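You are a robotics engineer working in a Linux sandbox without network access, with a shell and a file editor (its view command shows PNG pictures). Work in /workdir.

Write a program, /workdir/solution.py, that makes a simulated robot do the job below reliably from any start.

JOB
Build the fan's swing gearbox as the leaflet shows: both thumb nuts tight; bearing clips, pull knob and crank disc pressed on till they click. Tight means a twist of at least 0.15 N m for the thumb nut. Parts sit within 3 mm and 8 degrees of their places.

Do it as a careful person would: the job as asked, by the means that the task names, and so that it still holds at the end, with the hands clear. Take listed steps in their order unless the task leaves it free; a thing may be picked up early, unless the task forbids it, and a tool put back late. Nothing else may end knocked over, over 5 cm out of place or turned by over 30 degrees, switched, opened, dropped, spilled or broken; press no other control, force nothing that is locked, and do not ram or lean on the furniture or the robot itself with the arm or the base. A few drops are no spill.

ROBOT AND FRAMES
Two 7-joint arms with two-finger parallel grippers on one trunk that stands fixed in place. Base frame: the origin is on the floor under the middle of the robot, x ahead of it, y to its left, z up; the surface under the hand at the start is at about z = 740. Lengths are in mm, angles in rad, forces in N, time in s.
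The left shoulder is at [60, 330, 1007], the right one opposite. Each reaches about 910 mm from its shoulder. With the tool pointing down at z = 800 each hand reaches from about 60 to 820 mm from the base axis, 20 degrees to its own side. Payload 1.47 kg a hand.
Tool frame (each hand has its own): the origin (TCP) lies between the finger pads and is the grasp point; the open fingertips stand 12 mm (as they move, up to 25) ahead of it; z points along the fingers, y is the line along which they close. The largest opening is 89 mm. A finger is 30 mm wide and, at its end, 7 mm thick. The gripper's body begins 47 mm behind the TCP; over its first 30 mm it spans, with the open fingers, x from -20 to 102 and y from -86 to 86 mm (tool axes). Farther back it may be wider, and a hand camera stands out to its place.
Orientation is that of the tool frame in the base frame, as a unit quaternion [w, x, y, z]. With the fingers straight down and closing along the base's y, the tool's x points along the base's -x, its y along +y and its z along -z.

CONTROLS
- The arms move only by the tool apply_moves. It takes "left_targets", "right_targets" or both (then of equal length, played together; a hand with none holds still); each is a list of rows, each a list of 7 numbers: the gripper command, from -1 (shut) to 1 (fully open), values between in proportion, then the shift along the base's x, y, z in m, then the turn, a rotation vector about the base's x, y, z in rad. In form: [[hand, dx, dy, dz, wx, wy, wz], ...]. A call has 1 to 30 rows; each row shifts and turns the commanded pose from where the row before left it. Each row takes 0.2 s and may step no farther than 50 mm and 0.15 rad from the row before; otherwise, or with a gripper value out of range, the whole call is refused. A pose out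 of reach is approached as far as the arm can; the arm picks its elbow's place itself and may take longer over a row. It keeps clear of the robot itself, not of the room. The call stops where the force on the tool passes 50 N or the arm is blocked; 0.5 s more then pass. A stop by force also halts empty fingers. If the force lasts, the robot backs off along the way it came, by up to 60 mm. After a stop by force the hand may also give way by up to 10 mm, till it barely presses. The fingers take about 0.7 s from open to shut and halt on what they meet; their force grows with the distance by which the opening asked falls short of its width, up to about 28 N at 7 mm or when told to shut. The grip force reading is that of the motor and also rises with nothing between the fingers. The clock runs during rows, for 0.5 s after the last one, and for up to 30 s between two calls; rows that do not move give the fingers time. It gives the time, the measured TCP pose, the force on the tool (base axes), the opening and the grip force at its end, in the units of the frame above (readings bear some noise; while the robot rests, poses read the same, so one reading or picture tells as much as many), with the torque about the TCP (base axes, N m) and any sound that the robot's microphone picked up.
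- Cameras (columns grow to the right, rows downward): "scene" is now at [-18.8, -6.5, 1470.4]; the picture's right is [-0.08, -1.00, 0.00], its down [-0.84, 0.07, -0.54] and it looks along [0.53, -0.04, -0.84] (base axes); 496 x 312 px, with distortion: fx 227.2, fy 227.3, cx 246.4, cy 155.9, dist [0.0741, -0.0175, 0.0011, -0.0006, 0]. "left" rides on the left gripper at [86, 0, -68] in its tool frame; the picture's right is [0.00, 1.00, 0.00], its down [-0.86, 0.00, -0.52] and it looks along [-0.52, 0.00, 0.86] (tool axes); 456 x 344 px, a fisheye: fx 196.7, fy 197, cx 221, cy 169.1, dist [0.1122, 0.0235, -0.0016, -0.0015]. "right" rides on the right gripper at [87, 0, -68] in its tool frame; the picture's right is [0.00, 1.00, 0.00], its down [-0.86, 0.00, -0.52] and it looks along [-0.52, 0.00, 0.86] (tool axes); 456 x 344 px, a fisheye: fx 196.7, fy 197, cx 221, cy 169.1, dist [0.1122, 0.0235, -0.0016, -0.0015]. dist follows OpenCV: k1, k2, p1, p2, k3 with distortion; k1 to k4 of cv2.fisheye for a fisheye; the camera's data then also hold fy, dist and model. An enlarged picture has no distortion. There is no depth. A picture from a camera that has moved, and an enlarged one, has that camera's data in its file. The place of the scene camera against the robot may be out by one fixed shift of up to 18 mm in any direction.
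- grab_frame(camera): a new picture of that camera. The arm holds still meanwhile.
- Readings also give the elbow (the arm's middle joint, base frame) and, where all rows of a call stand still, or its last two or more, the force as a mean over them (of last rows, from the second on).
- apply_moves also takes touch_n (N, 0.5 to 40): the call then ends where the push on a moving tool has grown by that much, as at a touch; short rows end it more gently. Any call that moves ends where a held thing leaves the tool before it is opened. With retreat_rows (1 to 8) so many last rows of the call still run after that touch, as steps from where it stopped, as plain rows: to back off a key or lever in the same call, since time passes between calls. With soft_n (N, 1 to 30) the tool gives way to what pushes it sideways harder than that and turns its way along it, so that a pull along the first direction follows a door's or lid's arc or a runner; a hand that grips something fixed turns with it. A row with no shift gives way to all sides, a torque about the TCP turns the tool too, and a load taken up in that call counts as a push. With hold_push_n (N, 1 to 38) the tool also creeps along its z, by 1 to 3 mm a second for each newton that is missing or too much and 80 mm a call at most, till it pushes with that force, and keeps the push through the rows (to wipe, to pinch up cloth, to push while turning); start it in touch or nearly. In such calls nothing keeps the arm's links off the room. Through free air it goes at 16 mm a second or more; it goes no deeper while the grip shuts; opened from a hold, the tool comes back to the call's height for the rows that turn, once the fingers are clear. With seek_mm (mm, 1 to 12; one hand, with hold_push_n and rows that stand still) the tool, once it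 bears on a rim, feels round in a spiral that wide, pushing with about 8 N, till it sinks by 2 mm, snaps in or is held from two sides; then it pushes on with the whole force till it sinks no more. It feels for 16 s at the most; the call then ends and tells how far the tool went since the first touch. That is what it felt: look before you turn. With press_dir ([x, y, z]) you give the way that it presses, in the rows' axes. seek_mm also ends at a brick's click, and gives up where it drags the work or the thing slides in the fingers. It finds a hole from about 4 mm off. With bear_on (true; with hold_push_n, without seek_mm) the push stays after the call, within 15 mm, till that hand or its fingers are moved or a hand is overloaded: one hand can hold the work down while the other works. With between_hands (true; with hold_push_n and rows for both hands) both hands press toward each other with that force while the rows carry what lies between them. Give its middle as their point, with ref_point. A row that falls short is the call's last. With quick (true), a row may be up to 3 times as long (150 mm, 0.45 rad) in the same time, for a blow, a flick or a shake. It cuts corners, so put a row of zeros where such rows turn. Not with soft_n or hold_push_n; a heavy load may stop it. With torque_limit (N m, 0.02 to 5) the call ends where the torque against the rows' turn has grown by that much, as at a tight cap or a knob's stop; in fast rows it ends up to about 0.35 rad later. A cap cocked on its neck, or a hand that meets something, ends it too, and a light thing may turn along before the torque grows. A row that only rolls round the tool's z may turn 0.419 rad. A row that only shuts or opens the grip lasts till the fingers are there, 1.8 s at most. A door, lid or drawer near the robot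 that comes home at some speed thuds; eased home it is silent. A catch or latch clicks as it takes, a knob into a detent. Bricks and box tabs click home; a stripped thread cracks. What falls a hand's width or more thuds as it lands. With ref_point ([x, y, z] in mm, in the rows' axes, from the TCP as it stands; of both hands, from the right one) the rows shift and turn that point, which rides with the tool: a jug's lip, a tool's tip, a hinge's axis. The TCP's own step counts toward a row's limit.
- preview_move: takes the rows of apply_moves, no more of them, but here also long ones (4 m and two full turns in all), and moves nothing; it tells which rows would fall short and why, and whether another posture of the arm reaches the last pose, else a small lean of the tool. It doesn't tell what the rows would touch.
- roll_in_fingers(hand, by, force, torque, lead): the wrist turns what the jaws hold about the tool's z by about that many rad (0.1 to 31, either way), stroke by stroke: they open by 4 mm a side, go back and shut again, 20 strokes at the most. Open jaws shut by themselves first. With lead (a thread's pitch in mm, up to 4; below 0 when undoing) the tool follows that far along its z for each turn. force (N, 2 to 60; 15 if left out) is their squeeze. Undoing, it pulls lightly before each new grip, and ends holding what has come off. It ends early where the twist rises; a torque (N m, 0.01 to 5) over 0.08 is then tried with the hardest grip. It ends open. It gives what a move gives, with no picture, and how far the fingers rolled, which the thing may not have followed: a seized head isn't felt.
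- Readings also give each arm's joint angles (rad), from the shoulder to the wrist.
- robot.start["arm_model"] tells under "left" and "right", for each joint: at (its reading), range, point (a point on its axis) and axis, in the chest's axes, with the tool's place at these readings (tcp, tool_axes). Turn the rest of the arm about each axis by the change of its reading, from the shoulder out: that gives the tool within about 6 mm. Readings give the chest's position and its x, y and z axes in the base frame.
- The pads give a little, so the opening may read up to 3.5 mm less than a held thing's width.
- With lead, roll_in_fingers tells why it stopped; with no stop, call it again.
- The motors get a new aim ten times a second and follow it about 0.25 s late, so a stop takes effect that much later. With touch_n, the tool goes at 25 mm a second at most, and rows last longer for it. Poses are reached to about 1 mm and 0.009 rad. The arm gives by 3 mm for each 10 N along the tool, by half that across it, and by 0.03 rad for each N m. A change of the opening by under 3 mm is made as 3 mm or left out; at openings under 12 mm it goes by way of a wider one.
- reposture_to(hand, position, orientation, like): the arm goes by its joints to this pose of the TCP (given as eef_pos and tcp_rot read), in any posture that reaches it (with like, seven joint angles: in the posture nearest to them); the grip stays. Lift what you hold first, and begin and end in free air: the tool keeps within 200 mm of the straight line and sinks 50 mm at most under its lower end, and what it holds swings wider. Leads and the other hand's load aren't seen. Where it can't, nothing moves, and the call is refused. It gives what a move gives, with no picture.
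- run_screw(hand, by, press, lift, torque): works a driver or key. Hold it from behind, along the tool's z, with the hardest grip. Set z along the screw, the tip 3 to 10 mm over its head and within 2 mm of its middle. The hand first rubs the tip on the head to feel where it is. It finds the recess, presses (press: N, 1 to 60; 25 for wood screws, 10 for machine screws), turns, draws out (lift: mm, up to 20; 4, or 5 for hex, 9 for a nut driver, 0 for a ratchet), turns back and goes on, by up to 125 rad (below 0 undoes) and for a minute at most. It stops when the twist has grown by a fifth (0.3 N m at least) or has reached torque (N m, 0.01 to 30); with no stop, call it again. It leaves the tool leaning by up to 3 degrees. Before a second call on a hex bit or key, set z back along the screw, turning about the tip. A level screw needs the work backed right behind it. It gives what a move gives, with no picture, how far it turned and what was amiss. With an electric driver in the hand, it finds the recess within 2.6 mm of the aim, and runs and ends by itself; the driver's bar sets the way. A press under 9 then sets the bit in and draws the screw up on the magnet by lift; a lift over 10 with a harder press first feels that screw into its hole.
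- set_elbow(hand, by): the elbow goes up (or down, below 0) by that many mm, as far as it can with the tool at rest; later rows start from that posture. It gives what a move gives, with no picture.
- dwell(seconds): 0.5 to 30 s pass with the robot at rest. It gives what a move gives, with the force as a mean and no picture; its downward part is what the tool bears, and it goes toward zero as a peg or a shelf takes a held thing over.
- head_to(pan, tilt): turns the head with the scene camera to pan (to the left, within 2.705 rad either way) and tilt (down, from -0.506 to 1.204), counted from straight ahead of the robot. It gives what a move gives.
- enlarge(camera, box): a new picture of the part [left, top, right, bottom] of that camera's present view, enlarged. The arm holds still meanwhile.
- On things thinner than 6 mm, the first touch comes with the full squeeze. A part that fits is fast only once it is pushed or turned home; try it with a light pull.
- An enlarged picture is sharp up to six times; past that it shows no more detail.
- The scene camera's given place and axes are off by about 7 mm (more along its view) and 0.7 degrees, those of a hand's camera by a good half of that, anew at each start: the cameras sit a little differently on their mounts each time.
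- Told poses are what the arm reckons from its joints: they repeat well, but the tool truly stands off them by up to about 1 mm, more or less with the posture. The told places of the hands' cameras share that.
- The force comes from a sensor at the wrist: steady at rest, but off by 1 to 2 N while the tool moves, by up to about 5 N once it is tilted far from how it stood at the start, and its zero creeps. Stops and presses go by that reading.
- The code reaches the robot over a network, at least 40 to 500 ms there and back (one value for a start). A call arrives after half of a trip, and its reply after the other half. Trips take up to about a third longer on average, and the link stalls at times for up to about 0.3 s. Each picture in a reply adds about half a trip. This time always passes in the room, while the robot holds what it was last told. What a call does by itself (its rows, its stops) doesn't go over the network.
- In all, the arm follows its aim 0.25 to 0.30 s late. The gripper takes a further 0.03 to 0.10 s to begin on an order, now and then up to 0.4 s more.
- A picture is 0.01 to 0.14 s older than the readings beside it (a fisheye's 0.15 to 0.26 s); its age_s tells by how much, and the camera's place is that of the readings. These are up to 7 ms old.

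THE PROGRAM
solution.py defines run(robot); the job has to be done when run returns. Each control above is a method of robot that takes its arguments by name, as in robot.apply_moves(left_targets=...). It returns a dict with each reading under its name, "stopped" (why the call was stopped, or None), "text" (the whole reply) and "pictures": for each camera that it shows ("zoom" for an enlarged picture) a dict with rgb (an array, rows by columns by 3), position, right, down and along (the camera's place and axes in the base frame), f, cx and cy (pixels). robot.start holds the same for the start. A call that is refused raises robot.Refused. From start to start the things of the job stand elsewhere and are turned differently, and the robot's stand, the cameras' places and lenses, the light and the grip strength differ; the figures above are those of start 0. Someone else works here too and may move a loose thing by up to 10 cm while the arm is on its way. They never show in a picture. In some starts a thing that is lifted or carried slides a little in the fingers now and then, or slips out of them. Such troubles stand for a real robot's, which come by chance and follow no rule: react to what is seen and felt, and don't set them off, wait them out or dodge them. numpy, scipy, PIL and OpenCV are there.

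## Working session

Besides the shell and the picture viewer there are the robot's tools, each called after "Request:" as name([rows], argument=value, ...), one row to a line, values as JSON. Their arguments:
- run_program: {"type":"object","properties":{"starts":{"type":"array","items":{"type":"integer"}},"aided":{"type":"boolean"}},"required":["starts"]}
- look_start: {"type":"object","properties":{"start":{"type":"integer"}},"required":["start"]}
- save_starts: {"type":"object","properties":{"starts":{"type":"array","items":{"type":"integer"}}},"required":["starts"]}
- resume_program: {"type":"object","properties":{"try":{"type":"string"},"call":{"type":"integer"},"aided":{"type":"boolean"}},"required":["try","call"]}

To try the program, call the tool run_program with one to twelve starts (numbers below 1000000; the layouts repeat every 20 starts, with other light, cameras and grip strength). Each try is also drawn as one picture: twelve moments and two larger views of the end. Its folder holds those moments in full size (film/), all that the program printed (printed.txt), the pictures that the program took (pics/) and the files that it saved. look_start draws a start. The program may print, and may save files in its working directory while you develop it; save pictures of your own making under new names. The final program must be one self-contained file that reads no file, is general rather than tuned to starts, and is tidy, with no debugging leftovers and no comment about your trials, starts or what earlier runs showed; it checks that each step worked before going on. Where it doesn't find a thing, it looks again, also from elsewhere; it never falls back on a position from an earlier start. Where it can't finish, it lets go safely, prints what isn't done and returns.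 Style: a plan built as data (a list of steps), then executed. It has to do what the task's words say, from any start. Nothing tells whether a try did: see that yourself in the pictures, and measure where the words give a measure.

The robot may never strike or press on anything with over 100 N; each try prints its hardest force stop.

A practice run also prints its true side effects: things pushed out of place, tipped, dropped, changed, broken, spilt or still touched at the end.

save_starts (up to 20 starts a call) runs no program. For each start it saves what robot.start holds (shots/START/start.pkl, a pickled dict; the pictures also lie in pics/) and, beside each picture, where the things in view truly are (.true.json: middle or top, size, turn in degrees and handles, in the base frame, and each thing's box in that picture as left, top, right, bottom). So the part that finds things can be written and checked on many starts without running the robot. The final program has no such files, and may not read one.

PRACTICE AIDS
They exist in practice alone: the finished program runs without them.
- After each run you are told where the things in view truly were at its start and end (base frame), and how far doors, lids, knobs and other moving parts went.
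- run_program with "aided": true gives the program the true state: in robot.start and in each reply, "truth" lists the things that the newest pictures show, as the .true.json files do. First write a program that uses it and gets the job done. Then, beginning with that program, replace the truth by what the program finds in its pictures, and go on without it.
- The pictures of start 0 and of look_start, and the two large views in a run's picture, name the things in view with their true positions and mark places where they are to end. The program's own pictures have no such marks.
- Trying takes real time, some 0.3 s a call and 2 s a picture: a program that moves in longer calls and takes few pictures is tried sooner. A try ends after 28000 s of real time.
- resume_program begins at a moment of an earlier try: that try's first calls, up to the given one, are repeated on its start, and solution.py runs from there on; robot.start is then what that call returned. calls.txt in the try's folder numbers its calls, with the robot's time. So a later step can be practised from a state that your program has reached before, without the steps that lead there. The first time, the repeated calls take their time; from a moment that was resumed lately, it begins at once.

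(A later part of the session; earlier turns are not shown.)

```bash
cd /workdir && wc -l src/*.py && cat dev/build.sh && cat dev/extra.py
```

```text
   120 src/a_base.py
    72 src/b_kin.py
   147 src/c_shape.py
   186 src/d_parts.py
   419 src/e_vision.py
   181 src/f_hand.py
   187 src/g_bench.py
   127 src/h_plan.py
   277 src/i_crew.py
   314 src/j_fit.py
    51 src/y_plan.py
    22 src/z_run.py
  2103 total
#!/bin/bash
# build.sh [clean|extra]
cd /workdir; cat src/*.py > solution.py
[ "$1" = clean ] || cat dev/harness.py >> solution.py
[ "$1" = extra ] && cat dev/extra.py >> solution.py
python3 -m py_compile solution.py
def variant(robot): return int(re.findall(r'start(\d+)',os.getcwd())[-1])
def setup(robot):
    n=variant(robot); say('VARIANT',n)
    PLAN[:]=PLAN[13:18]
```

```bash
cd /workdir && cat src/a_base.py src/f_hand.py src/y_plan.py src/z_run.py
```

```text
"""Builds the fan's swing gearbox as its leaflet shows.

The job is the list PLAN at the end of this file. For each step the part is found with the
hand cameras, stood upright if need be, gripped, measured in the fingers, put in its seat by
touch, and checked. Lengths are in mm, forces in N, angles in rad; poses are 4 x 4 matrices.
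"""
import copy
import itertools
from contextlib import contextmanager
from dataclasses import dataclass, replace
from functools import cached_property, lru_cache

import cv2
import numpy as np
from scipy.optimize import least_squares
from scipy.spatial.transform import Rotation

DEG = np.pi / 180
X, Y, Z = np.eye(3)


class Setback(Exception):
    """One attempt at a step went wrong; the step may be tried again."""


class CannotFinish(Exception):
    """The job cannot go on."""


# ---------------------------------------------------------------- geometry

def turn(vector):
    """The pose that only turns, by a rotation vector."""
    pose = np.eye(4)
    pose[:3, :3] = cv2.Rodrigues(np.asarray(vector, float))[0]
    return pose


def shift(vector):
    """The pose that only shifts."""
    pose = np.eye(4)
    pose[:3, 3] = vector
    return pose


def inverse(pose):
    back = np.eye(4)
    back[:3, :3] = pose[:3, :3].T
    back[:3, 3] = -pose[:3, 3] @ pose[:3, :3]
    return back


def carry(pose, points):
    """Points of a pose's own frame, in the frame that the pose is given in."""
    return np.asarray(points, float) @ pose[:3, :3].T + pose[:3, 3]


def rotvec(pose):
    return Rotation.from_matrix(pose[:3, :3]).as_rotvec()


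def norm(vectors):
    return np.sqrt(np.square(vectors).sum(-1))


def unit(vectors):
    return vectors / (norm(vectors)[..., None] + 1e-12)


def wrap(angle):
    return (angle + np.pi) % (2 * np.pi) - np.pi


def heading(vector):
    return np.arctan2(vector[1], vector[0])


def angle_between(a, b):
    return np.arctan2(norm(np.cross(a, b)), np.dot(a, b))


def swing(a, b):
    """The smallest turn that brings direction a to direction b."""
    axis = np.cross(a, b)
    if norm(axis) < 1e-6:
        axis = np.cross(a, np.eye(3)[np.argmin(np.abs(a))])
    return turn(unit(axis) * angle_between(a, b))


def with_point_at(pose, point, place):
    """The pose shifted so that a point of its own frame comes to a place."""
    return shift(np.asarray(place, float) - carry(pose, point)) @ pose


def attitude(yaw, tilt=0.0):
    """The tool pointing down. At yaw 0 its camera is on the robot's side; tilt raises the camera."""
    return turn(Z * yaw) @ turn(Y * (np.pi + tilt))


def yaw_of(tool):
    return heading(np.cross(tool[:3, 1], Z))


def tilt_of(tool):
    return np.arctan2(tool[..., 2, 0], -tool[..., 2, 2])


def upright(tool, z):
    """The tool pointing straight down, moved to a height."""
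    return shift([*tool[:2, 3], z]) @ attitude(yaw_of(tool))


def grid(half, step):
    """Offsets that fill a box of the given half sizes."""
    return np.stack(np.meshgrid(*[np.arange(-(h // step), h // step + 1) * step for h in half]), -1).reshape(-1, 3)


SPINS = np.array([turn(Z * 15 * DEG * k) for k in range(24)])


# ---------------------------------------------------------------- cameras and hands

class Camera:
    """One of the robot's cameras, with what has been learned about its mounting and its colour cast."""

    def __init__(self, robot, name):
        self.robot = robot
        self.name = name
        self.lens = robot.start["pictures"][name]
        self.correction = np.eye(4)
        self.gains = np.ones(3)

    def look(self, pose, point, size, screens=()):
        """An enlarged view, size mm wide, of a point; pose is the camera's as the robot tells it."""
        lens = self.lens
        matrix = np.array([[lens["f"], 0, lens["cx"]], [0, lens["fy"], lens["cy"]], [0, 0, 1]])
        rim = carry(inverse(pose @ self.correction), point) + size / 2 * np.array([-X, -Y, X, Y])
        project = cv2.fisheye.projectPoints if lens["model"] == "fisheye" else cv2.projectPoints
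        pixels = project(rim[None], 0 * X, 0 * X, matrix, np.array(lens["dist"], float))[0].reshape(4, 2)
        limits = np.array(lens["rgb"].shape[1::-1])
        first = np.clip(pixels.min(0), 0, limits - 30)
        box = np.r_[first, np.clip(pixels.max(0), first + 30, limits)].tolist()
        picture = self.robot.enlarge(camera=self.name, box=box)["pictures"]["zoom"]
        return View(picture, self.correction, self.gains, screens)

    def balance(self, view):
        """Takes out the colour cast, by the board's blue in a view."""
        blue = view.rgb[(view.rgb[..., 2] > 1.15 * view.rgb[..., 0]) & (view.rgb[..., 1] > 50)]
        if len(blue) > 2000:
            self.gains = self.gains * BOARD_BLUE / np.median(blue / blue[:, 1:2], 0)


def line(start, end, stride, sweep=None):
    """Poses from start (left out) to end, in a straight line; sweep is the turn about the vertical."""
    if sweep is None:
        sweep = wrap(yaw_of(end) - yaw_of(start))
    lean = rotvec(inverse(start) @ turn(-Z * sweep) @ end)
    way = end[:3, 3] - start[:3, 3]
    count = 1 + int(max(norm(way) / stride, (abs(sweep) + norm(lean)) / 0.145))
    return [with_point_at(turn(Z * sweep * s) @ start @ turn(lean * s), 0 * X, start[:3, 3] + way * s)
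            for s in np.arange(1, count + 1) / count]


def gap_between(a, b):
    """How far apart two tool poses are, a turn counted as the way of a point 50 mm off."""
    return max(norm(a[:3, 3] - b[:3, 3]), 50 * norm(rotvec(inverse(a) @ b)))


class Hand:
    """Moves one hand and keeps its latest readings. load is what it holds, in the tool's frame."""

    def __init__(self, robot, side, sounds):
        self.robot = robot
        self.side = side
        self.shoulder = carry(MIRROR[side], SHOULDER)
        self.parking = MIRROR[side] @ shift([380, -560, 1020]) @ attitude(1.2) @ MIRROR[side]
        self.sounds = sounds
        self.note(robot.start)
        self.easy_joints = self.joints
        self.aim = self.pose
        self.grip = self.opening
        self.load = self.slipped = None
        self.missed = []
        self.camera = Camera(robot, side)
        self.mount = inverse(self.pose) @ camera_pose(self.camera.lens)

    def note(self, reply):
        def reading(name):
            return np.array(reply[f"{self.side}_{name}"], float)
        self.pose = shift(reading("eef_pos")) @ turn(Rotation.from_quat(np.roll(reading("tcp_rot"), -1)).as_rotvec())
        self.opening = float(reading("opening"))
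        self.force = reading("ft_force")
        self.torque = reading("ft_torque")
        self.joints = reading("joint angles")
        self.sounds += [row for row in reply["text"].splitlines() if row.startswith("heard")]
        return reply

    def look(self, point, size, screens=()):
        fingers = Thing(Kind("fingers", "black", finger_shape(round(self.opening, 1))), self.pose)
        return self.camera.look(self.pose @ self.mount, point, size, [fingers, *screens])

    def load_hides(self, points):
        """Whether the load is in the way of the camera's sight of points in the tool's frame."""
        return self.load and self.load.hides(points, self.mount[:3, 3]).any()

    def follow(self, path, **options):
        """Moves through the poses, one row each. Returns why it was stopped, or None."""
        for first in range(0, len(path), 30):
            poses = [self.aim] + path[first:first + 30]
            grip = np.clip(2 * self.grip / FULL_OPENING - 1, -1, 1)
            rows = [np.r_[grip, (b[:3, 3] - a[:3, 3]) / 1000, rotvec(b @ inverse(a))].tolist()
                    for a, b in zip(poses, poses[1:])]
            stopped = self.note(self.robot.apply_moves(**{f"{self.side}_targets": rows}, **options))["stopped"]
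            self.aim = self.pose if stopped else poses[-1]
            if self.load and self.opening < self.grip + 1.5:
                self.slipped, self.load = self.load, None
                raise Setback(f"the {self.slipped.kind.name} slipped from the fingers")
            if stopped:
                return stopped
        return None

    def open_to(self, opening):
        if abs(opening - self.grip) > 0.3:
            self.grip = opening
            self.follow([self.aim] * 2)

    def move(self, path):
        """Moves through free air. True if the tool ends where it should."""
        goal = path[-1]
        for attempt in range(4):
            stopped = self.follow(path + [goal])
            if stopped:
                raise Setback(f"the {self.side} hand was stopped: {stopped}")
            miss = gap_between(self.pose, goal)
            if miss < 0.9 + 0.5 * attempt:
                return True
            if miss > 4:
                self.note(self.robot.set_elbow(hand=self.side, by=200))
            elif attempt == 0:
                self.follow([goal] * 2)
            self.aim = self.pose
            path = line(self.aim, goal, 20)
        return False

    def untangle(self):
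        """Takes the hand high over the table, and there brings the arm into an easy posture by its joints."""
        place = self.parking[:3, 3] * [1, 0.5, 1] + Z * 40
        level = upright(self.aim, self.aim[2, 3] + 30)
        above = upright(self.aim, place[2])
        self.follow(line(self.aim, level, 30) + line(level, above, 30) + line(above, with_point_at(above, 0 * X, place), 30))
        orientation = np.roll(Rotation.from_matrix(self.parking[:3, :3]).as_quat(), 1)
        self.note(self.robot.reposture_to(hand=self.side, position=place.tolist(),
                                          orientation=orientation.tolist(), like=self.easy_joints.tolist()))
        self.aim = self.pose

    def strain(self, pose):
        """How hard a tool pose is for the arm; the more so over or under one that it did not get to."""
        near = [gap_between(shift(Z * (missed[2, 3] - pose[2, 3])) @ pose, missed) < 25 for missed in self.missed]
        return posture(self.side, pose)[0] + 8 * sum(near)

    def feel_to(self, goal, touch=3.0, stride=4.0):
        """Moves slowly in a straight line till it touches something. True if it did."""
        touched = self.follow(line(self.aim, goal, stride), touch_n=touch) is not None
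        if not touched and gap_between(self.pose, goal) > 5:
            self.fall_short(goal)
        return touched

    def spin(self, by, lead):
        """Turns what is between the fingers, stroke by stroke. Returns why it was stopped, or None."""
        stopped = self.note(self.robot.roll_in_fingers(hand=self.side, by=float(by), force=20, lead=lead))["stopped"]
        self.aim, self.grip = self.pose, self.opening
        return stopped

    def wring(self, twist):
        """One slow stroke to the right with the hardest grip; once that gets hard, it goes on in small steps till
        the twist (N m) is reached or rises no more. Returns the greatest twist that was felt at rest."""
        back = MIRROR[self.side][1, 1] * self.joints[6] + 0.75
        self.move(line(self.aim, self.aim @ turn(-Z * back), 5, back))
        start, opening, idle, felt = self.aim, self.grip, self.torque[2], [0.0]
        self.open_to(0)
        if self.follow([start @ turn(Z * 0.05 * row) for row in range(30)], torque_limit=0.6 * twist):
            while felt[-1] < twist and len(felt) - np.argmax(felt) < 6:
                self.follow([self.aim @ turn(Z * 0.025)] * 3)
                felt.append(self.torque[2] - idle)
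        self.open_to(opening)
        self.follow([with_point_at(self.aim, 0 * X, start[:3, 3])])
        self.debug_felt = (idle, felt)
        return max(felt)

    def fall_short(self, goal):
        self.aim = self.pose
        self.missed.append(goal)
        raise Setback(f"the {self.side} hand does not get to its goal")

    def sweep_to(self, goal):
        """The turn about the vertical that leads to the goal without winding up the wrist."""
        swing_round = wrap(heading(goal[:3, 3] - self.shoulder) - heading(self.pose[:3, 3] - self.shoulder))
        likely = swing_round + MIRROR[self.side][1, 1] * (self.joints[6] - posture(self.side, goal)[1])
        return likely + wrap(yaw_of(goal) - yaw_of(self.aim) - likely)


# ---------------------------------------------------------------- the job

WORM_SEAT = Seat(WORM, (WORM_X, 0, 13.6), mouth=8.2, catch=6.9, drop=5.5, rub=1.2)
CLIP_SEATS = [Seat(CLIP, (WORM_X, y, 14.25), mouth=4.5, catch=2.9, proud=1, yaw=90 * DEG,
                   play=(0.5, 0), rub=4, tolerance=1.4) for y in (BEARING_Y, -BEARING_Y)]
AXLE_SEATS = [Seat(kind, (x, 0, 2), mouth=7.7, catch=2.2, rub=1.2)
              for kind, x in ((BRASS_AXLE, IDLER_X), (STEEL_AXLE, CLUTCH_X), (STEEL_AXLE, CRANK_X))]
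WHEEL_SEAT = Seat(WHEEL, (CLUTCH_X, 0, 9.67), mouth=46.3, catch=40, drop=4)
DOUBLE_GEAR_SEAT = Seat(DOUBLE_GEAR, (IDLER_X, 0, 9.67), mouth=26.3, catch=20)
SPACER_SEAT = Seat(SPACER, (CRANK_X, 0, 9.67), mouth=46.3, catch=40)
RED_GEAR_SEAT = Seat(RED_GEAR, (CRANK_X, 0, 26.5), mouth=29.5, catch=23)
SLEEVE_SEAT = Seat(SLEEVE, (CLUTCH_X, 0, 26.67), mouth=29.3, catch=23)
COVER_SEAT = Seat(COVER, (0, 0, 14), mouth=19.3, catch=13, rub=2.3)
NUT_SEATS = [Seat(NUT, (x, 0, 40.7), mouth=12.3, catch=9.4, proud=6.5, rub=1.2) for x in (-STUD_X, STUD_X)]
KNOB_SEAT = Seat(KNOB, (CLUTCH_X, 0, 41), mouth=15, catch=9, proud=1, rub=1.2)
CRANK_SEAT = Seat(CRANK, (CRANK_X, 0, 41), mouth=15, catch=9, proud=1, rub=1.2)


@dataclass
class Step:
    words: str
    action: callable
    arguments: tuple


PLAN = [
    Step("lay the worm in its bearings", Fitter.fit, (WORM_SEAT,)),
    Step("put on the first bearing clip", Fitter.fit, (CLIP_SEATS[0],)),
    Step("press the first bearing clip home", Fitter.press, (CLIP_SEATS[0], 11.8)),
    Step("put on the second bearing clip", Fitter.fit, (CLIP_SEATS[1],)),
    Step("press the second bearing clip home", Fitter.press, (CLIP_SEATS[1], 11.8)),
    Step("put in the brass axle", Fitter.fit, (AXLE_SEATS[0],)),
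    Step("put in the first steel axle", Fitter.fit, (AXLE_SEATS[1],)),
    Step("put in the second steel axle", Fitter.fit, (AXLE_SEATS[2],)),
    Step("put on the worm wheel", Fitter.fit, (WHEEL_SEAT,)),
    Step("put on the double gear", Fitter.fit, (DOUBLE_GEAR_SEAT,)),
    Step("put on the spacer", Fitter.fit, (SPACER_SEAT,)),
    Step("put on the red gear", Fitter.fit, (RED_GEAR_SEAT,)),
    Step("put on the clutch sleeve", Fitter.fit, (SLEEVE_SEAT,)),
    Step("put on the cover", Fitter.fit, (COVER_SEAT,)),
    Step("put on the first thumb nut", Fitter.fit, (NUT_SEATS[0],)),
    Step("tighten the first thumb nut", Fitter.tighten, (NUT_SEATS[0],)),
    Step("put on the second thumb nut", Fitter.fit, (NUT_SEATS[1],)),
    Step("tighten the second thumb nut", Fitter.tighten, (NUT_SEATS[1],)),
    Step("put on the pull knob", Fitter.fit, (KNOB_SEAT,)),
    Step("press the pull knob home", Fitter.press, (KNOB_SEAT, 28.9)),
    Step("put on the crank disc", Fitter.fit, (CRANK_SEAT,)),
    Step("press the crank disc home", Fitter.press, (CRANK_SEAT, 9.8, 13)),
]


def carry_out(fitter, step, attempts=8):
    for attempt in range(attempts):
        if attempt:
            with fitter.trying("make a fresh start"):
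                fitter.recover()
        with fitter.trying(step.words):
            return step.action(fitter, *step.arguments)
    raise CannotFinish(f"{attempts} attempts to {step.words} failed")


def run(robot):
    fitter = Fitter(robot)
    to_do = list(PLAN)
    try:
        fitter.get_ready()
        while to_do:
            carry_out(fitter, to_do[0])
            to_do.pop(0)
    except Exception as trouble:
        print(f"Stopped: {trouble}. Not done: {'; '.join(step.words for step in to_do)}.")
    if fitter.bench:
        fitter.stand_clear()
```

```bash
cd /workdir && cat src/i_crew.py src/j_fit.py
```

```text
# ---------------------------------------------------------------- getting about and finding things

class Scout:
    """Moves the hands over the table, one at a time, and keeps the bench's record up to date."""

    def __init__(self, robot):
        self.robot = robot
        self.sounds = []
        self.hands = [Hand(robot, side, self.sounds) for side in ("left", "right")]
        self.hand = self.hands[0]
        self.bench = None
        self.surveys = 0
        self.last_place = None

    @contextmanager
    def trying(self, words):
        """Reports a setback, and lets the work go on."""
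        try:
            yield
        except (Setback, self.robot.Refused) as setback:
            print(f"Trying to {words}: {setback}.")

    def get_ready(self):
        """Parks the arms, finds the board and the case, and calibrates the hands' cameras on the case."""
        for hand in self.hands:
            above = upright(hand.aim, max(hand.aim[2, 3], hand.parking[2, 3]))
            hand.move(line(hand.aim, above, 40) + line(above, hand.parking, 45, hand.sweep_to(hand.parking)))
            hand.easy_joints = hand.joints
        self.bench = overview(self.robot)
        for hand in self.hands:
            self.calibrate(hand)
        self.survey()

    def use(self, hand):
        """Makes a hand the working one, and parks the other."""
        if hand is not self.hand:
            self.travel(self.hand.parking)
            self.hand = hand

    def balls(self):
        """The working hand with its load."""
        balls = hand_balls(round(self.hand.opening))
        if self.hand.load:
            points = self.hand.load.points[::3]
            balls = np.r_[balls, np.c_[points, np.zeros(len(points))]]
        return balls

    def cruising_height(self, tool):
        """The height of the TCP at which the hand and its load pass over everything, tilted or not."""
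        balls = self.balls()
        tilts = line(upright(tool, tool[2, 3]), tool, 50) + [upright(tool, 0)]
        return self.bench.tallest() + 12 - min((balls[:, :3] @ pose[2, :3] - balls[:, 3]).min() for pose in tilts)

    def raised(self, tool, extra=0.0):
        return shift(Z * max(self.cruising_height(tool) + extra - tool[2, 3], 0)) @ tool

    def way_to(self, goal):
        """Up, across with the tool pointing down, and down to a goal; the tool tilts only on the spot."""
        hand = self.hand
        if gap_between(hand.aim, goal) < 12:
            return line(hand.aim, goal, 6)
        stride = 25 if hand.load else 45
        for extra in (0, 40, 90, 150, 230):
            start, end = self.raised(hand.aim, extra), self.raised(goal, extra)
            first, last = levelled(start, hand.shoulder), levelled(end, hand.shoulder)
            legs = [line(start, first, stride), line(first, last, stride, hand.sweep_to(last)), line(last, end, stride)]
            if gap_between(start, end) < 1:
                return line(hand.aim, goal, 20)
            if self.bench.clearance(self.balls(), np.array(sum(legs, []))).min() > 0:
                legs = [line(hand.aim, start, 20), *legs, line(end, goal, 20)]
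                return [pose for leg in legs for pose in leg + leg[-1:] * (len(leg) > 1)]
        raise Setback("there is no free way for the hand")

    def travel(self, goal):
        if not self.hand.move(self.way_to(goal)):
            self.hand.untangle()
            if not self.hand.move(self.way_to(goal)):
                self.hand.fall_short(goal)

    def rise(self):
        self.travel(self.raised(self.hand.aim))

    def stations(self, place, heights, aheads):
        """A hand, and tool poses from which its camera, at one of the heights, has a place the given ways ahead."""
        found, rank = [], 0
        for aside, height, ways in itertools.product((0, 0.7, -0.7), heights, aheads):
            for hand in [self.hand] if self.hand.load else self.hands:
                seen = hand.mount[:3, 3] + [[-way, aside * height, height] for way in ways]
                balls = self.balls() if hand is self.hand else hand_balls(round(hand.opening))
                for spin in () if hand.load_hides(seen) else SPINS:
                    poses = [with_point_at(spin @ attitude(0), point, place) for point in seen]
                    cost = max(map(hand.strain, poses))
                    if cost < 4 and self.bench.clearance(balls, np.array(poses), limit=15).min() > 10:
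                        cost += 0.3 * rank + 0.3 * abs(hand.sweep_to(poses[0])) + (hand is not self.hand)
                        found.append((cost, hand, poses))
            if found and min(cost for cost, _, _ in found) < 1.2 + 0.3 * rank:
                break
            rank += bool(found)
        if not found:
            raise Setback("a place is out of the cameras' reach")
        return min(found, key=lambda choice: choice[0])[1:]

    def views_of(self, place, size, heights, aheads, screens=()):
        hand, poses = self.stations(place, heights, aheads)
        self.use(hand)
        views = []
        for pose in poses:
            self.travel(pose)
            views.append(self.look(place, size, screens))
        return views

    def look(self, place, size, screens=()):
        hand = self.hand
        return hand.look(place, size, [*screens] + ([hand.load.moved(hand.pose)] if hand.load else []))

    def wide_view(self, place, size):
        return self.views_of(np.r_[place[:2], BOARD_Z], size, (330, 280), ([100], [60], [170], [240]))[0]

    def calibrate(self, hand):
        """Works out how a hand's camera really sits, from views of the case all round."""
        bench = self.bench
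        self.use(hand)
        for height in (135, 165, 150):
            views, cases = [], []
            for yaw, tilt in ((90, 0), (90, -25), (45, 0), (150, 0), (-150, 0), (-90, 0)):
                pose = shift(bench.gearbox.pose[:3, 3] + Z * height) @ attitude(MIRROR[hand.side][1, 1] * yaw * DEG, tilt * DEG)
                if posture(hand.side, pose)[0] > 3 or bench.clearance(self.balls(), pose, limit=25)[0] < 20:
                    continue
                self.travel(pose)
                view = hand.look(carry(bench.gearbox.pose, Z * 15), 200 if views else 240)
                hand.camera.balance(view)
                case = loose_fit(bench.gearbox, view, np.array([0] if views else [0, 3, -3, 177, 180, 183]) * DEG, 25 if views else 40, 1.0)
                if evidence(case, [view])[0] > 0.55:
                    if not views:
                        self.follow_case(case.pose)
                    views.append(view)
                    cases.append(case)
            if len(views) >= 4:
                correction, case, misfit = hand_eye(views, cases)
                if misfit < 0.45:
                    hand.camera.correction = correction
                    self.follow_case(case)
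                    return
        raise CannotFinish(f"the {hand.side} camera does not show the gear case clearly")

    def follow_case(self, pose):
        """Takes a better sight of the case as one of the board and the leaflet, too."""
        bench = self.bench
        slide = shift((pose[:3, 3] - bench.gearbox.pose[:3, 3]) * [1, 1, 0])
        bench.board, bench.leaflet = bench.board.moved(slide), bench.leaflet.moved(slide)
        bench.gearbox.pose = shift([*pose[:2, 3], BOARD_Z]) @ turn(Z * heading(pose[:3, 0]))

    def survey(self, strictness=1.0):
        """Looks over the whole board, each time from other places, and makes a new list of the loose parts."""
        bench = self.bench
        aside = np.array([np.cos(2.4 * self.surveys), np.sin(2.4 * self.surveys), 0]) * 45 * (self.surveys > 0)
        size = 300 if self.surveys else 240
        self.surveys += 1
        views = []
        for row, y in enumerate(np.linspace(-360, 360, 5)):
            for x in (-150, 0, 150)[::(-1) ** row]:
                with self.trying("look over the board"):
                    views.append(self.wide_view(carry(bench.board.pose, [x, y, 0]) + aside, size))
        board = refine(refine(bench.board, views, [5, 5, 0, 0, 0, 0.02], 14), views, [2, 2, 0, 0, 0, 0.01], 3)
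        bench.leaflet = bench.leaflet.moved(board.pose @ inverse(bench.board.pose))
        bench.board = board
        bench.loose = []
        self.identify(views, strictness)

    def missing(self):
        """The kinds of which a part is neither fitted, nor held, nor known to lie somewhere."""
        known = [thing.kind for thing in [*self.bench.fitted.values(), *self.bench.loose, self.hand.load] if thing]
        return [kind for kind in KINDS if known.count(kind) < kind.number]

    def identify(self, views, strictness=1.0):
        """Takes a close look at whatever in the views may be a missing part."""
        for kind in self.missing():
            for place in sightings(self.bench, kind, views)[:7]:
                if kind in self.missing() and all(thing.distance(place[None], 3)[0] > 2 for thing in self.bench.loose):
                    self.inspect(place, kind, strictness=strictness)

    def inspect(self, place, expected, radius=14, strictness=1.0):
        """Looks closely at a place, and records the missing part that lies there, if any."""
        bench, big = self.bench, expected is COVER
        views = []
        with self.trying(f"look for the {expected.name}"):
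            views = self.views_of(place, 250 if big else 62 + 2 * radius, (240, 200) if big else (170,),
                                  ([20, 90], [5, 55], [70, 140], [120, 190])[:3 + big], bench.near(place, 45))
        if not views:
            return
        highest = bench.tallest() if bench.gearbox.distance(place[None], 9)[0] < 8 else BOARD_Z + 6
        found = []
        for kind in sorted(self.missing(), key=lambda kind: kind is not expected):
            middle = views[0].project(place + grid((14, 14, 0), 1.0))[None]
            if kind is expected or (kind is COVER) == big and sample(views[0].map(likeness, kind.colour), middle).mean() > 0.05:
                score, thing = locate(kind, views, place, 80 if big else radius, highest, bench.has_room,
                                      bench.slopes(place))
                if thing and borne_out(thing, views, strictness) and not explained(thing, views, bench.loose):
                    found.append((score, thing))
                    if kind is expected and borne_out(thing, views, 1.3):
                        break
        if found:
            bench.loose.append(highest_scoring(found)[1])

    def review(self, place):
        """Brings the record of all that lies round a place up to date."""
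        bench = self.bench
        view = self.wide_view(place, 300)
        if view.shows(bench.gearbox.middle, 60):
            self.find_gearbox(view)
        for thing in [thing for thing in bench.loose if view.shows(thing.points).all()]:
            if not borne_out(track(thing, [view], 2), [view], 0.7):
                bench.loose.remove(thing)
        self.identify([view])

    def find_gearbox(self, view):
        """Finds the gearbox again in a view or, failing that, in further views of its surroundings."""
        gearbox = self.bench.gearbox
        seen = track(gearbox, [view], 8)
        for aside in (0 * X, 90 * Y, -90 * Y, 80 * X, -80 * X):
            if not borne_out(seen, [view]):
                view = self.wide_view(gearbox.middle + aside, 380)
                seen = level_fit(gearbox.moved(shift(aside)), view, np.arange(-60, 61, 4) * DEG, 120, 2.0)
        if borne_out(seen, [view]):
            gearbox.pose = seen.pose

    def searches(self, kind):
        """Looks for a part ever more widely, and pauses after each look."""
        yield
        if self.last_place is not None:
            yield self.inspect(self.last_place, kind, 22)
            yield self.review(self.last_place)
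        yield self.survey()
        for x in (-54, -18, 18, 54):
            yield self.inspect(carry(self.bench.gearbox.pose, [x, 0, 20]), kind, 26, 0.9)
        for strictness in (0.9, 0.8):
            yield self.survey(strictness)

    def find(self, kind):
        """The nearest loose part of a kind."""
        for _ in self.searches(kind):
            known = [thing for thing in self.bench.loose if thing.kind is kind]
            if known:
                return min(known, key=lambda thing: norm(thing.middle - self.hand.pose[:3, 3]))
        raise CannotFinish(f"the {kind.name} is nowhere in sight")

    def spot(self, thing, place, tool):
        """Finds a thing again, looking down on a place of it with the hand turned about as in a tool pose."""
        hand = self.hand
        self.last_place = place
        level = self.raised(upright(tool, place[2] + 50))
        choices = []
        for yaw, (x, y) in itertools.product((0, 0.7, -0.7, 1.5, -1.5), ((70, 0), (30, 0), (20, 115), (20, -115))):
            pose = with_point_at(turn(Z * yaw) @ level, [x, y, level[2, 3] - place[2]], place)
            if not hand.load_hides(carry(inverse(pose), [place])) and self.bench.clearance(self.balls(), pose)[0] > 3:
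                choices.append((max(hand.strain(pose), 1.5) + 0.3 * len(choices), pose))
        cost, pose = min(choices + [(12, None)], key=lambda choice: choice[0])
        if pose is None:
            raise Setback(f"there is no good view of the {thing.kind.name}")
        self.travel(pose)
        self.bench.gearbox.pose[2, 3] = BOARD_Z
        self.glance(thing, 7, (2, 2, 0, 0, 0, 0.1))

    def glance(self, thing, radius=3, spread=(0.5, 0.5, 0, 0, 0, 0.02), strictness=0.75):
        """Finds a thing again from where the hand is; the new fit is taken if it is borne out so strictly."""
        bench = self.bench
        view = self.look(thing.middle, 1.9 * thing.kind.shape.reach + 30, bench.near(thing.middle, 45, thing))
        if Outline(view, thing).lengths.sum() < 2.5 * thing.kind.shape.reach and radius < 5:
            return
        seen = track(thing, [view], radius, spread + np.r_[Z, 0 * Z] * 0.05 * (thing is bench.gearbox))
        if not borne_out(seen, [view], 0.75):
            bench.forget(thing)
            raise Setback(f"the {thing.kind.name} is not where it was")
        if borne_out(seen, [view], strictness):
            thing.pose = seen.pose


# ---------------------------------------------------------------- fitting the parts

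@dataclass(eq=False)
class Seat:
    """Where a part belongs in the case's frame.

    Counted up from there, the part meets its counterpart at mouth, is surely in it below catch, and stays at proud
    until it is pressed or screwed home; the fingers may have to let go of it drop above that. It goes in from play
    off, along the case and across it (0: from anywhere); on a firm counterpart it may be rubbed round rub times as
    far. It counts as seated within the tolerance.
    """
    kind: Kind
    place: tuple
    mouth: float
    catch: float
    proud: float = 0.0
    drop: float = 0.0
    yaw: float = 0.0
    play: tuple = (1.6, 1.6)
    rub: float = 0.0
    tolerance: float = 2.5

    def pose(self, height):
        return shift(np.array(self.place) + Z * height) @ turn(Z * self.yaw)


class Fitter(Scout):
    """Carries out the steps of the job."""

    def __init__(self, robot):
        super().__init__(robot)
        self.failed_picks = []
        self.unchecked = None

    def fit(self, seat):
        """Puts a part in its seat, by way of a free spot on the board if it has to be turned over first."""
        bench = self.bench
        for _ in range(6):
            if self.hand.load:
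                self.insert(seat)
            if self.unchecked is seat:
                self.measure(seat)
            if seat in bench.fitted:
                return
            thing = self.find(seat.kind)
            if self.sits(thing, seat):
                bench.forget(thing)
                bench.record(seat, thing)
                return
            grasp = choose_grasp(bench, self.hands, thing, self.seat_goals(seat), self.failed_picks)
            detour = Grasp()
            if grasp.cost > 7:
                detour = choose_grasp(bench, self.hands, thing, resting_goals(bench, seat.kind, thing.middle),
                                      self.failed_picks, grasp.cost - 4 * bool(grasp.hand))
            if detour.hand:
                self.pick(thing, detour)
                self.set_down()
            elif grasp.hand:
                self.pick(thing, grasp)
            else:
                bench.forget(thing)
                self.last_place = thing.middle
                raise Setback(f"there is no way to grip the {seat.kind.name}")
        raise Setback(f"the {seat.kind.name} does not come to lie so that it can be fitted")

    def seated(self, seat, height=0.0):
        """A seat's part as it would be at a height over its place."""
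        return Thing(seat.kind, self.bench.gearbox.pose @ seat.pose(height))

    def seat_goals(self, seat):
        poses = seat.kind.equivalents(self.seated(seat, seat.proud + seat.drop).pose)
        return poses, np.zeros(len(poses))

    def sits(self, thing, seat):
        """Whether a part is in a seat, pressed or screwed home or not."""
        home = self.seated(seat)
        miss = thing.middle - home.middle
        return (norm(miss[:2]) < seat.tolerance and -2 < miss[2] < seat.proud + 2
                and seat.kind.misfit(thing.pose, home.pose) < max(6 * DEG, 2 / seat.kind.shape.reach))

    def pick(self, thing, grasp):
        hand = grasp.hand
        self.use(hand)
        hand.open_to(grasp.opening)
        thing.pose = grasp.part
        tool = thing.pose @ grasp.hold
        self.failed_picks.append(tool)
        self.spot(thing, thing.middle, tool)
        way_out = unit(Z - tool[:3, 1] * tool[2, 1])
        tips = carry(tool, finger_shape(grasp.opening).points)[:, 2].min()
        over = shift(way_out * (thing.points[:, 2].max() + 4 - tips))
        self.lower_to(over @ thing.pose @ grasp.hold)
        self.glance(thing)
        tool = thing.pose @ grasp.hold
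        if hand.feel_to(tool):
            if gap_between(hand.pose, tool) > 2:
                raise Setback(f"the fingers met something on their way to the {thing.kind.name}")
            hand.follow([shift(Z * 1.2) @ hand.aim])
        hand.open_to(max(grasp.width - 7, 0))
        if not -3.5 < hand.opening - grasp.width < 1.5:
            hand.open_to(grasp.opening)
            raise Setback(f"the fingers did not shut on the {thing.kind.name}")
        hand.load = Thing(thing.kind, inverse(grasp.hold))
        hand.load = hand.load.moved(shift((carry(inverse(hand.pose), thing.middle) - hand.load.middle) * [1, 0, 1]))
        self.bench.forget(thing)
        hand.follow(line(hand.aim, shift(way_out * 15) @ hand.aim, 4))
        self.rise()
        self.check_load()
        self.failed_picks.pop()

    def lower_to(self, tool):
        """Goes over a pose and comes down to it by feel."""
        self.travel(self.raised(tool))
        if gap_between(self.hand.aim, tool) > 0.1 and self.hand.feel_to(tool, stride=5):
            raise Setback("something is in the way of the hand")

    def check_load(self):
        """Measures how the part lies in the fingers, where it may have slid."""
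        hand = self.hand
        held = hand.load.moved(hand.pose)
        view = hand.look(held.middle, 2 * held.kind.shape.reach + 25, self.bench.near(held.middle, 45))
        seen = in_fingers(held, view, hand.pose @ shift(Z * (tip_reach(hand.opening) - 5)))
        hand.load = seen.moved(inverse(hand.pose))

    def release(self):
        hand = self.hand
        self.last_place = hand.load.moved(hand.pose).middle
        hand.load = None
        hand.open_to(hand.opening + RELEASE_GAP)
        hand.follow(line(hand.aim, shift(Z * 10) @ hand.aim, 5))
        self.rise()

    def set_down(self):
        """Puts the held part on a free spot of the board, upright if it can, and looks how it has come to lie."""
        hand, kind = self.hand, self.hand.load.kind
        goal = choose_goal(self.bench, hand, resting_goals(self.bench, kind, hand.pose[:3, 3]))
        self.last_place = goal[:3, 3]
        self.lower_to(shift(Z * 14) @ goal @ inverse(hand.load.pose))
        self.check_load()
        hand.feel_to(shift(-Z * 3) @ goal @ inverse(hand.load.pose), touch=2, stride=2)
        if hand.load.moved(hand.pose).lowest > BOARD_Z + 5.5:
            raise Setback(f"something lies where the {kind.name} was to be put down")
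        self.release()
        self.inspect(self.last_place, kind)

    def insert(self, seat):
        """Brings the held part over its seat and lowers it by feel, trying round about if it meets the rim."""
        hand, gearbox = self.hand, self.bench.gearbox
        goal = choose_goal(self.bench, hand, self.seat_goals(seat))
        home = shift(-Z * (seat.proud + seat.drop)) @ inverse(gearbox.pose) @ goal

        def tool(height):
            return gearbox.pose @ shift(Z * height) @ home @ inverse(hand.load.pose)

        def height():
            return hand.pose[2, 3] - tool(0)[2, 3]
        self.spot(gearbox, carry(gearbox.pose, seat.place), tool(0))
        self.travel(self.raised(tool(seat.mouth + 5)))
        self.check_load()
        self.lower_to(tool(seat.mouth + 5))
        self.glance(gearbox, strictness=1.7)
        self.check_load()
        lowest = seat.proud + seat.drop
        nudges = np.unique(grid((4, 4, 0), 1) * [*seat.play, 0], axis=0) @ gearbox.pose[:3, :3].T
        for nudge in map(shift, sorted(nudges, key=lambda way: norm(way) + 0.3 * abs(way @ hand.pose[:3, 1]))[:13]):
            clear = shift(Z * max(seat.mouth + 3.5 - height(), 0)) @ hand.aim
            hand.follow([clear] + line(clear, nudge @ tool(seat.mouth + 2.5), 5) + [nudge @ tool(seat.mouth + 2.5)])
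            hand.feel_to(nudge @ tool(lowest - 2.5), stride=2.5)
            if seat.rub and height() > max(seat.mouth - 3, seat.catch):
                self.rub(seat)
                hand.feel_to(shift(Z * (lowest - 2.5 - height())) @ hand.aim, stride=2.5)
            for twist in np.array([0, 0.05, -0.1, 0.075]) * (seat.kind.round_about is Z):
                if lowest + 1.5 < height() < seat.mouth - 3:
                    axis = carry(hand.aim, hand.load.middle)
                    eased = with_point_at(turn(Z * twist), axis, axis + hand.force * [0.15, 0.15, 0]) @ hand.aim
                    hand.follow([shift(Z) @ eased] * 2)
                    hand.feel_to(shift(Z * (lowest - 1.5 - height())) @ eased, touch=5, stride=2.5)
            if height() < seat.catch:
                self.bench.record(seat, self.seated(seat, seat.proud))
                self.unchecked = seat
                return self.release()
        raise Setback(f"the {seat.kind.name} does not go into its seat")

    def rub(self, seat):
        """Moves the load round on the rim that it has met, bearing down lightly."""
        hand = self.hand
        angles = np.linspace(0.3, 4 * np.pi, 44)
        ways = np.c_[np.cos(angles), np.sin(angles), 0 * angles] * ramp(angles, -2, 7)[:, None] * [*seat.play, 0]
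        ways = seat.rub * ways @ self.bench.gearbox.pose[:3, :3].T
        pressed = shift(-Z * 1.5) @ hand.aim
        hand.follow([pressed] + [shift(way) @ pressed for way in ways] + [pressed])

    def measure(self, seat):
        """Looks whether a part is in its seat, and records how it sits there."""
        bench = self.bench
        self.unchecked = seat
        self.last_place = self.seated(seat).middle
        views = self.views_of(self.last_place, 190 if seat.kind is COVER else 110, (150, 180), ([50, 120],))
        guesses = []
        for part in (None, self.seated(seat)):
            bench.record(seat, part)
            guesses.append(track(bench.gearbox, views, 6, (1, 1, 0.1, 0, 0, 0.03)))
        gearbox = max(guesses, key=lambda guess: evidence(guess, views)[0])
        if not borne_out(gearbox, views, 0.75):
            raise Setback("the gearbox is not where it was")
        bench.gearbox.pose = gearbox.pose
        bench.record(seat, None)
        self.unchecked = None
        for view in views:
            view.screens.append(bench.gearbox)
        fits = [refine(self.seated(seat, height), views, [0.5, 0.5, 1, 0.03, 0.03, 0.05], 2)
                for height in np.arange(0, seat.proud + 1, 2)]
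        seen = max(fits, key=lambda fit: evidence(fit, views)[0])
        self.debug_measure = (seen, views)
        edges, colour, _ = evidence(seen, views)
        if not self.sits(seen, seat) or edges < 0.3 or (colour < 0.3 and seat.kind.colour not in ("grey", "white", "black")):
            raise Setback(f"the {seat.kind.name} is not in its seat")
        bench.record(seat, seen)

    def height_in(self, seat):
        """How far a fitted part was last seen to be over its final place."""
        return self.bench.fitted[seat].pose[2, 3] - seat.place[2]

    def reach_over(self, seat, tips, opening):
        """Brings the fingertips, pointing down, to a height over a seat."""
        bench, balls = self.bench, hand_balls(opening)
        hold = shift(Z * (tips + tip_reach(opening))) @ attitude(0)
        targets = bench.gearbox.pose @ seat.pose(0) @ SPINS, np.zeros(len(SPINS))
        rated = [(*rate_holds(bench, hand, targets, hold[None], np.array([1.0 * (hand is not self.hand)]), balls, COST_LIMIT, 0), hand)
                 for hand in self.hands]
        cost, poses, hand = min(rated, key=lambda choice: choice[0][0])
        if cost[0] > COST_LIMIT:
            raise Setback(f"no hand gets at the {seat.kind.name}")
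        local = inverse(bench.gearbox.pose) @ poses[0] @ hold
        self.use(hand)
        hand.open_to(opening)
        self.spot(bench.gearbox, carry(bench.gearbox.pose, seat.place), bench.gearbox.pose @ local)
        self.travel(self.raised(bench.gearbox.pose @ local))
        self.glance(bench.gearbox)
        self.lower_to(bench.gearbox.pose @ local)

    def clicked(self):
        return any("snap" in sound for sound in self.sounds)

    def press(self, seat, face, opening=0.0):
        """Presses a part home with the fingertips on its face, harder and harder till it clicks."""
        self.fit(seat)
        if not self.clicked():
            self.reach_over(seat, face + seat.proud + 4, opening)
            hand = self.hand
            at_rest = hand.force
            if hand.feel_to(shift(-Z * 8) @ hand.aim, stride=2):
                touching = hand.aim
                for wanted in (10, 17, 24, 30, 36, 40, 42, 42):
                    hand.follow([shift((hand.force - at_rest - Z * wanted) * [0.15, 0.15, 0.3]) @ hand.aim] * 3)
                    if self.clicked() or hand.pose[2, 3] < touching[2, 3] - 5:
                        break
                hand.follow(line(hand.aim, touching, 6) + [shift(Z * 4) @ touching])
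            self.rise()
        if not self.clicked():
            self.bench.record(seat, None)
            raise Setback(f"the {seat.kind.name} did not click")
        self.bench.record(seat, self.seated(seat))
        self.sounds.clear()

    def screw_down(self, seat):
        """Spins a nut down its stud, to a little short of the cover."""
        self.fit(seat)
        height = self.height_in(seat)
        if height > 2.7:
            self.reach_over(seat, height + 3, 31)
            for _ in range(2):
                if self.hand.spin(np.pi * min(height - 0.8, 5.6) / NUT_PITCH, NUT_PITCH):
                    break
            self.rise()
            self.measure(seat)
        if self.height_in(seat) > 2.7:
            raise Setback(f"the {seat.kind.name} is not down yet")

    def tighten(self, seat):
        """Turns a nut on, slowly lest the case turn along, till it bears more than the twist that counts as tight."""
        self.screw_down(seat)
        self.reach_over(seat, 4, 31)
        tight = any(self.hand.wring(TIGHT + 0.065) > TIGHT + margin for margin in [0.025] * 8 + [0.005] * 3)
        self.rise()
        self.measure(seat)
        if not tight:
            raise Setback(f"the {seat.kind.name} is not tight yet")

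    def recover(self):
        """After a setback: gets the hand free, looks at what has changed, and puts down a badly held part."""
        hand, gearbox = self.hand, self.bench.gearbox
        before = gearbox.pose
        if hand.slipped:
            self.last_place, hand.slipped = carry(hand.pose, hand.slipped.middle), None
        self.rise()
        if self.last_place is not None:
            self.review(self.last_place)
        if gap_between(before, gearbox.pose) < 3:
            self.bench.record(self.unchecked, None)
            self.unchecked = None
            if hand.load:
                self.set_down()

    def stand_clear(self):
        """Puts down whatever is still held, and parks the working hand."""
        for _ in range(3):
            with self.trying("stand clear"):
                if self.hand.load:
                    self.rise()
                    self.set_down()
                return self.travel(self.hand.parking)
```

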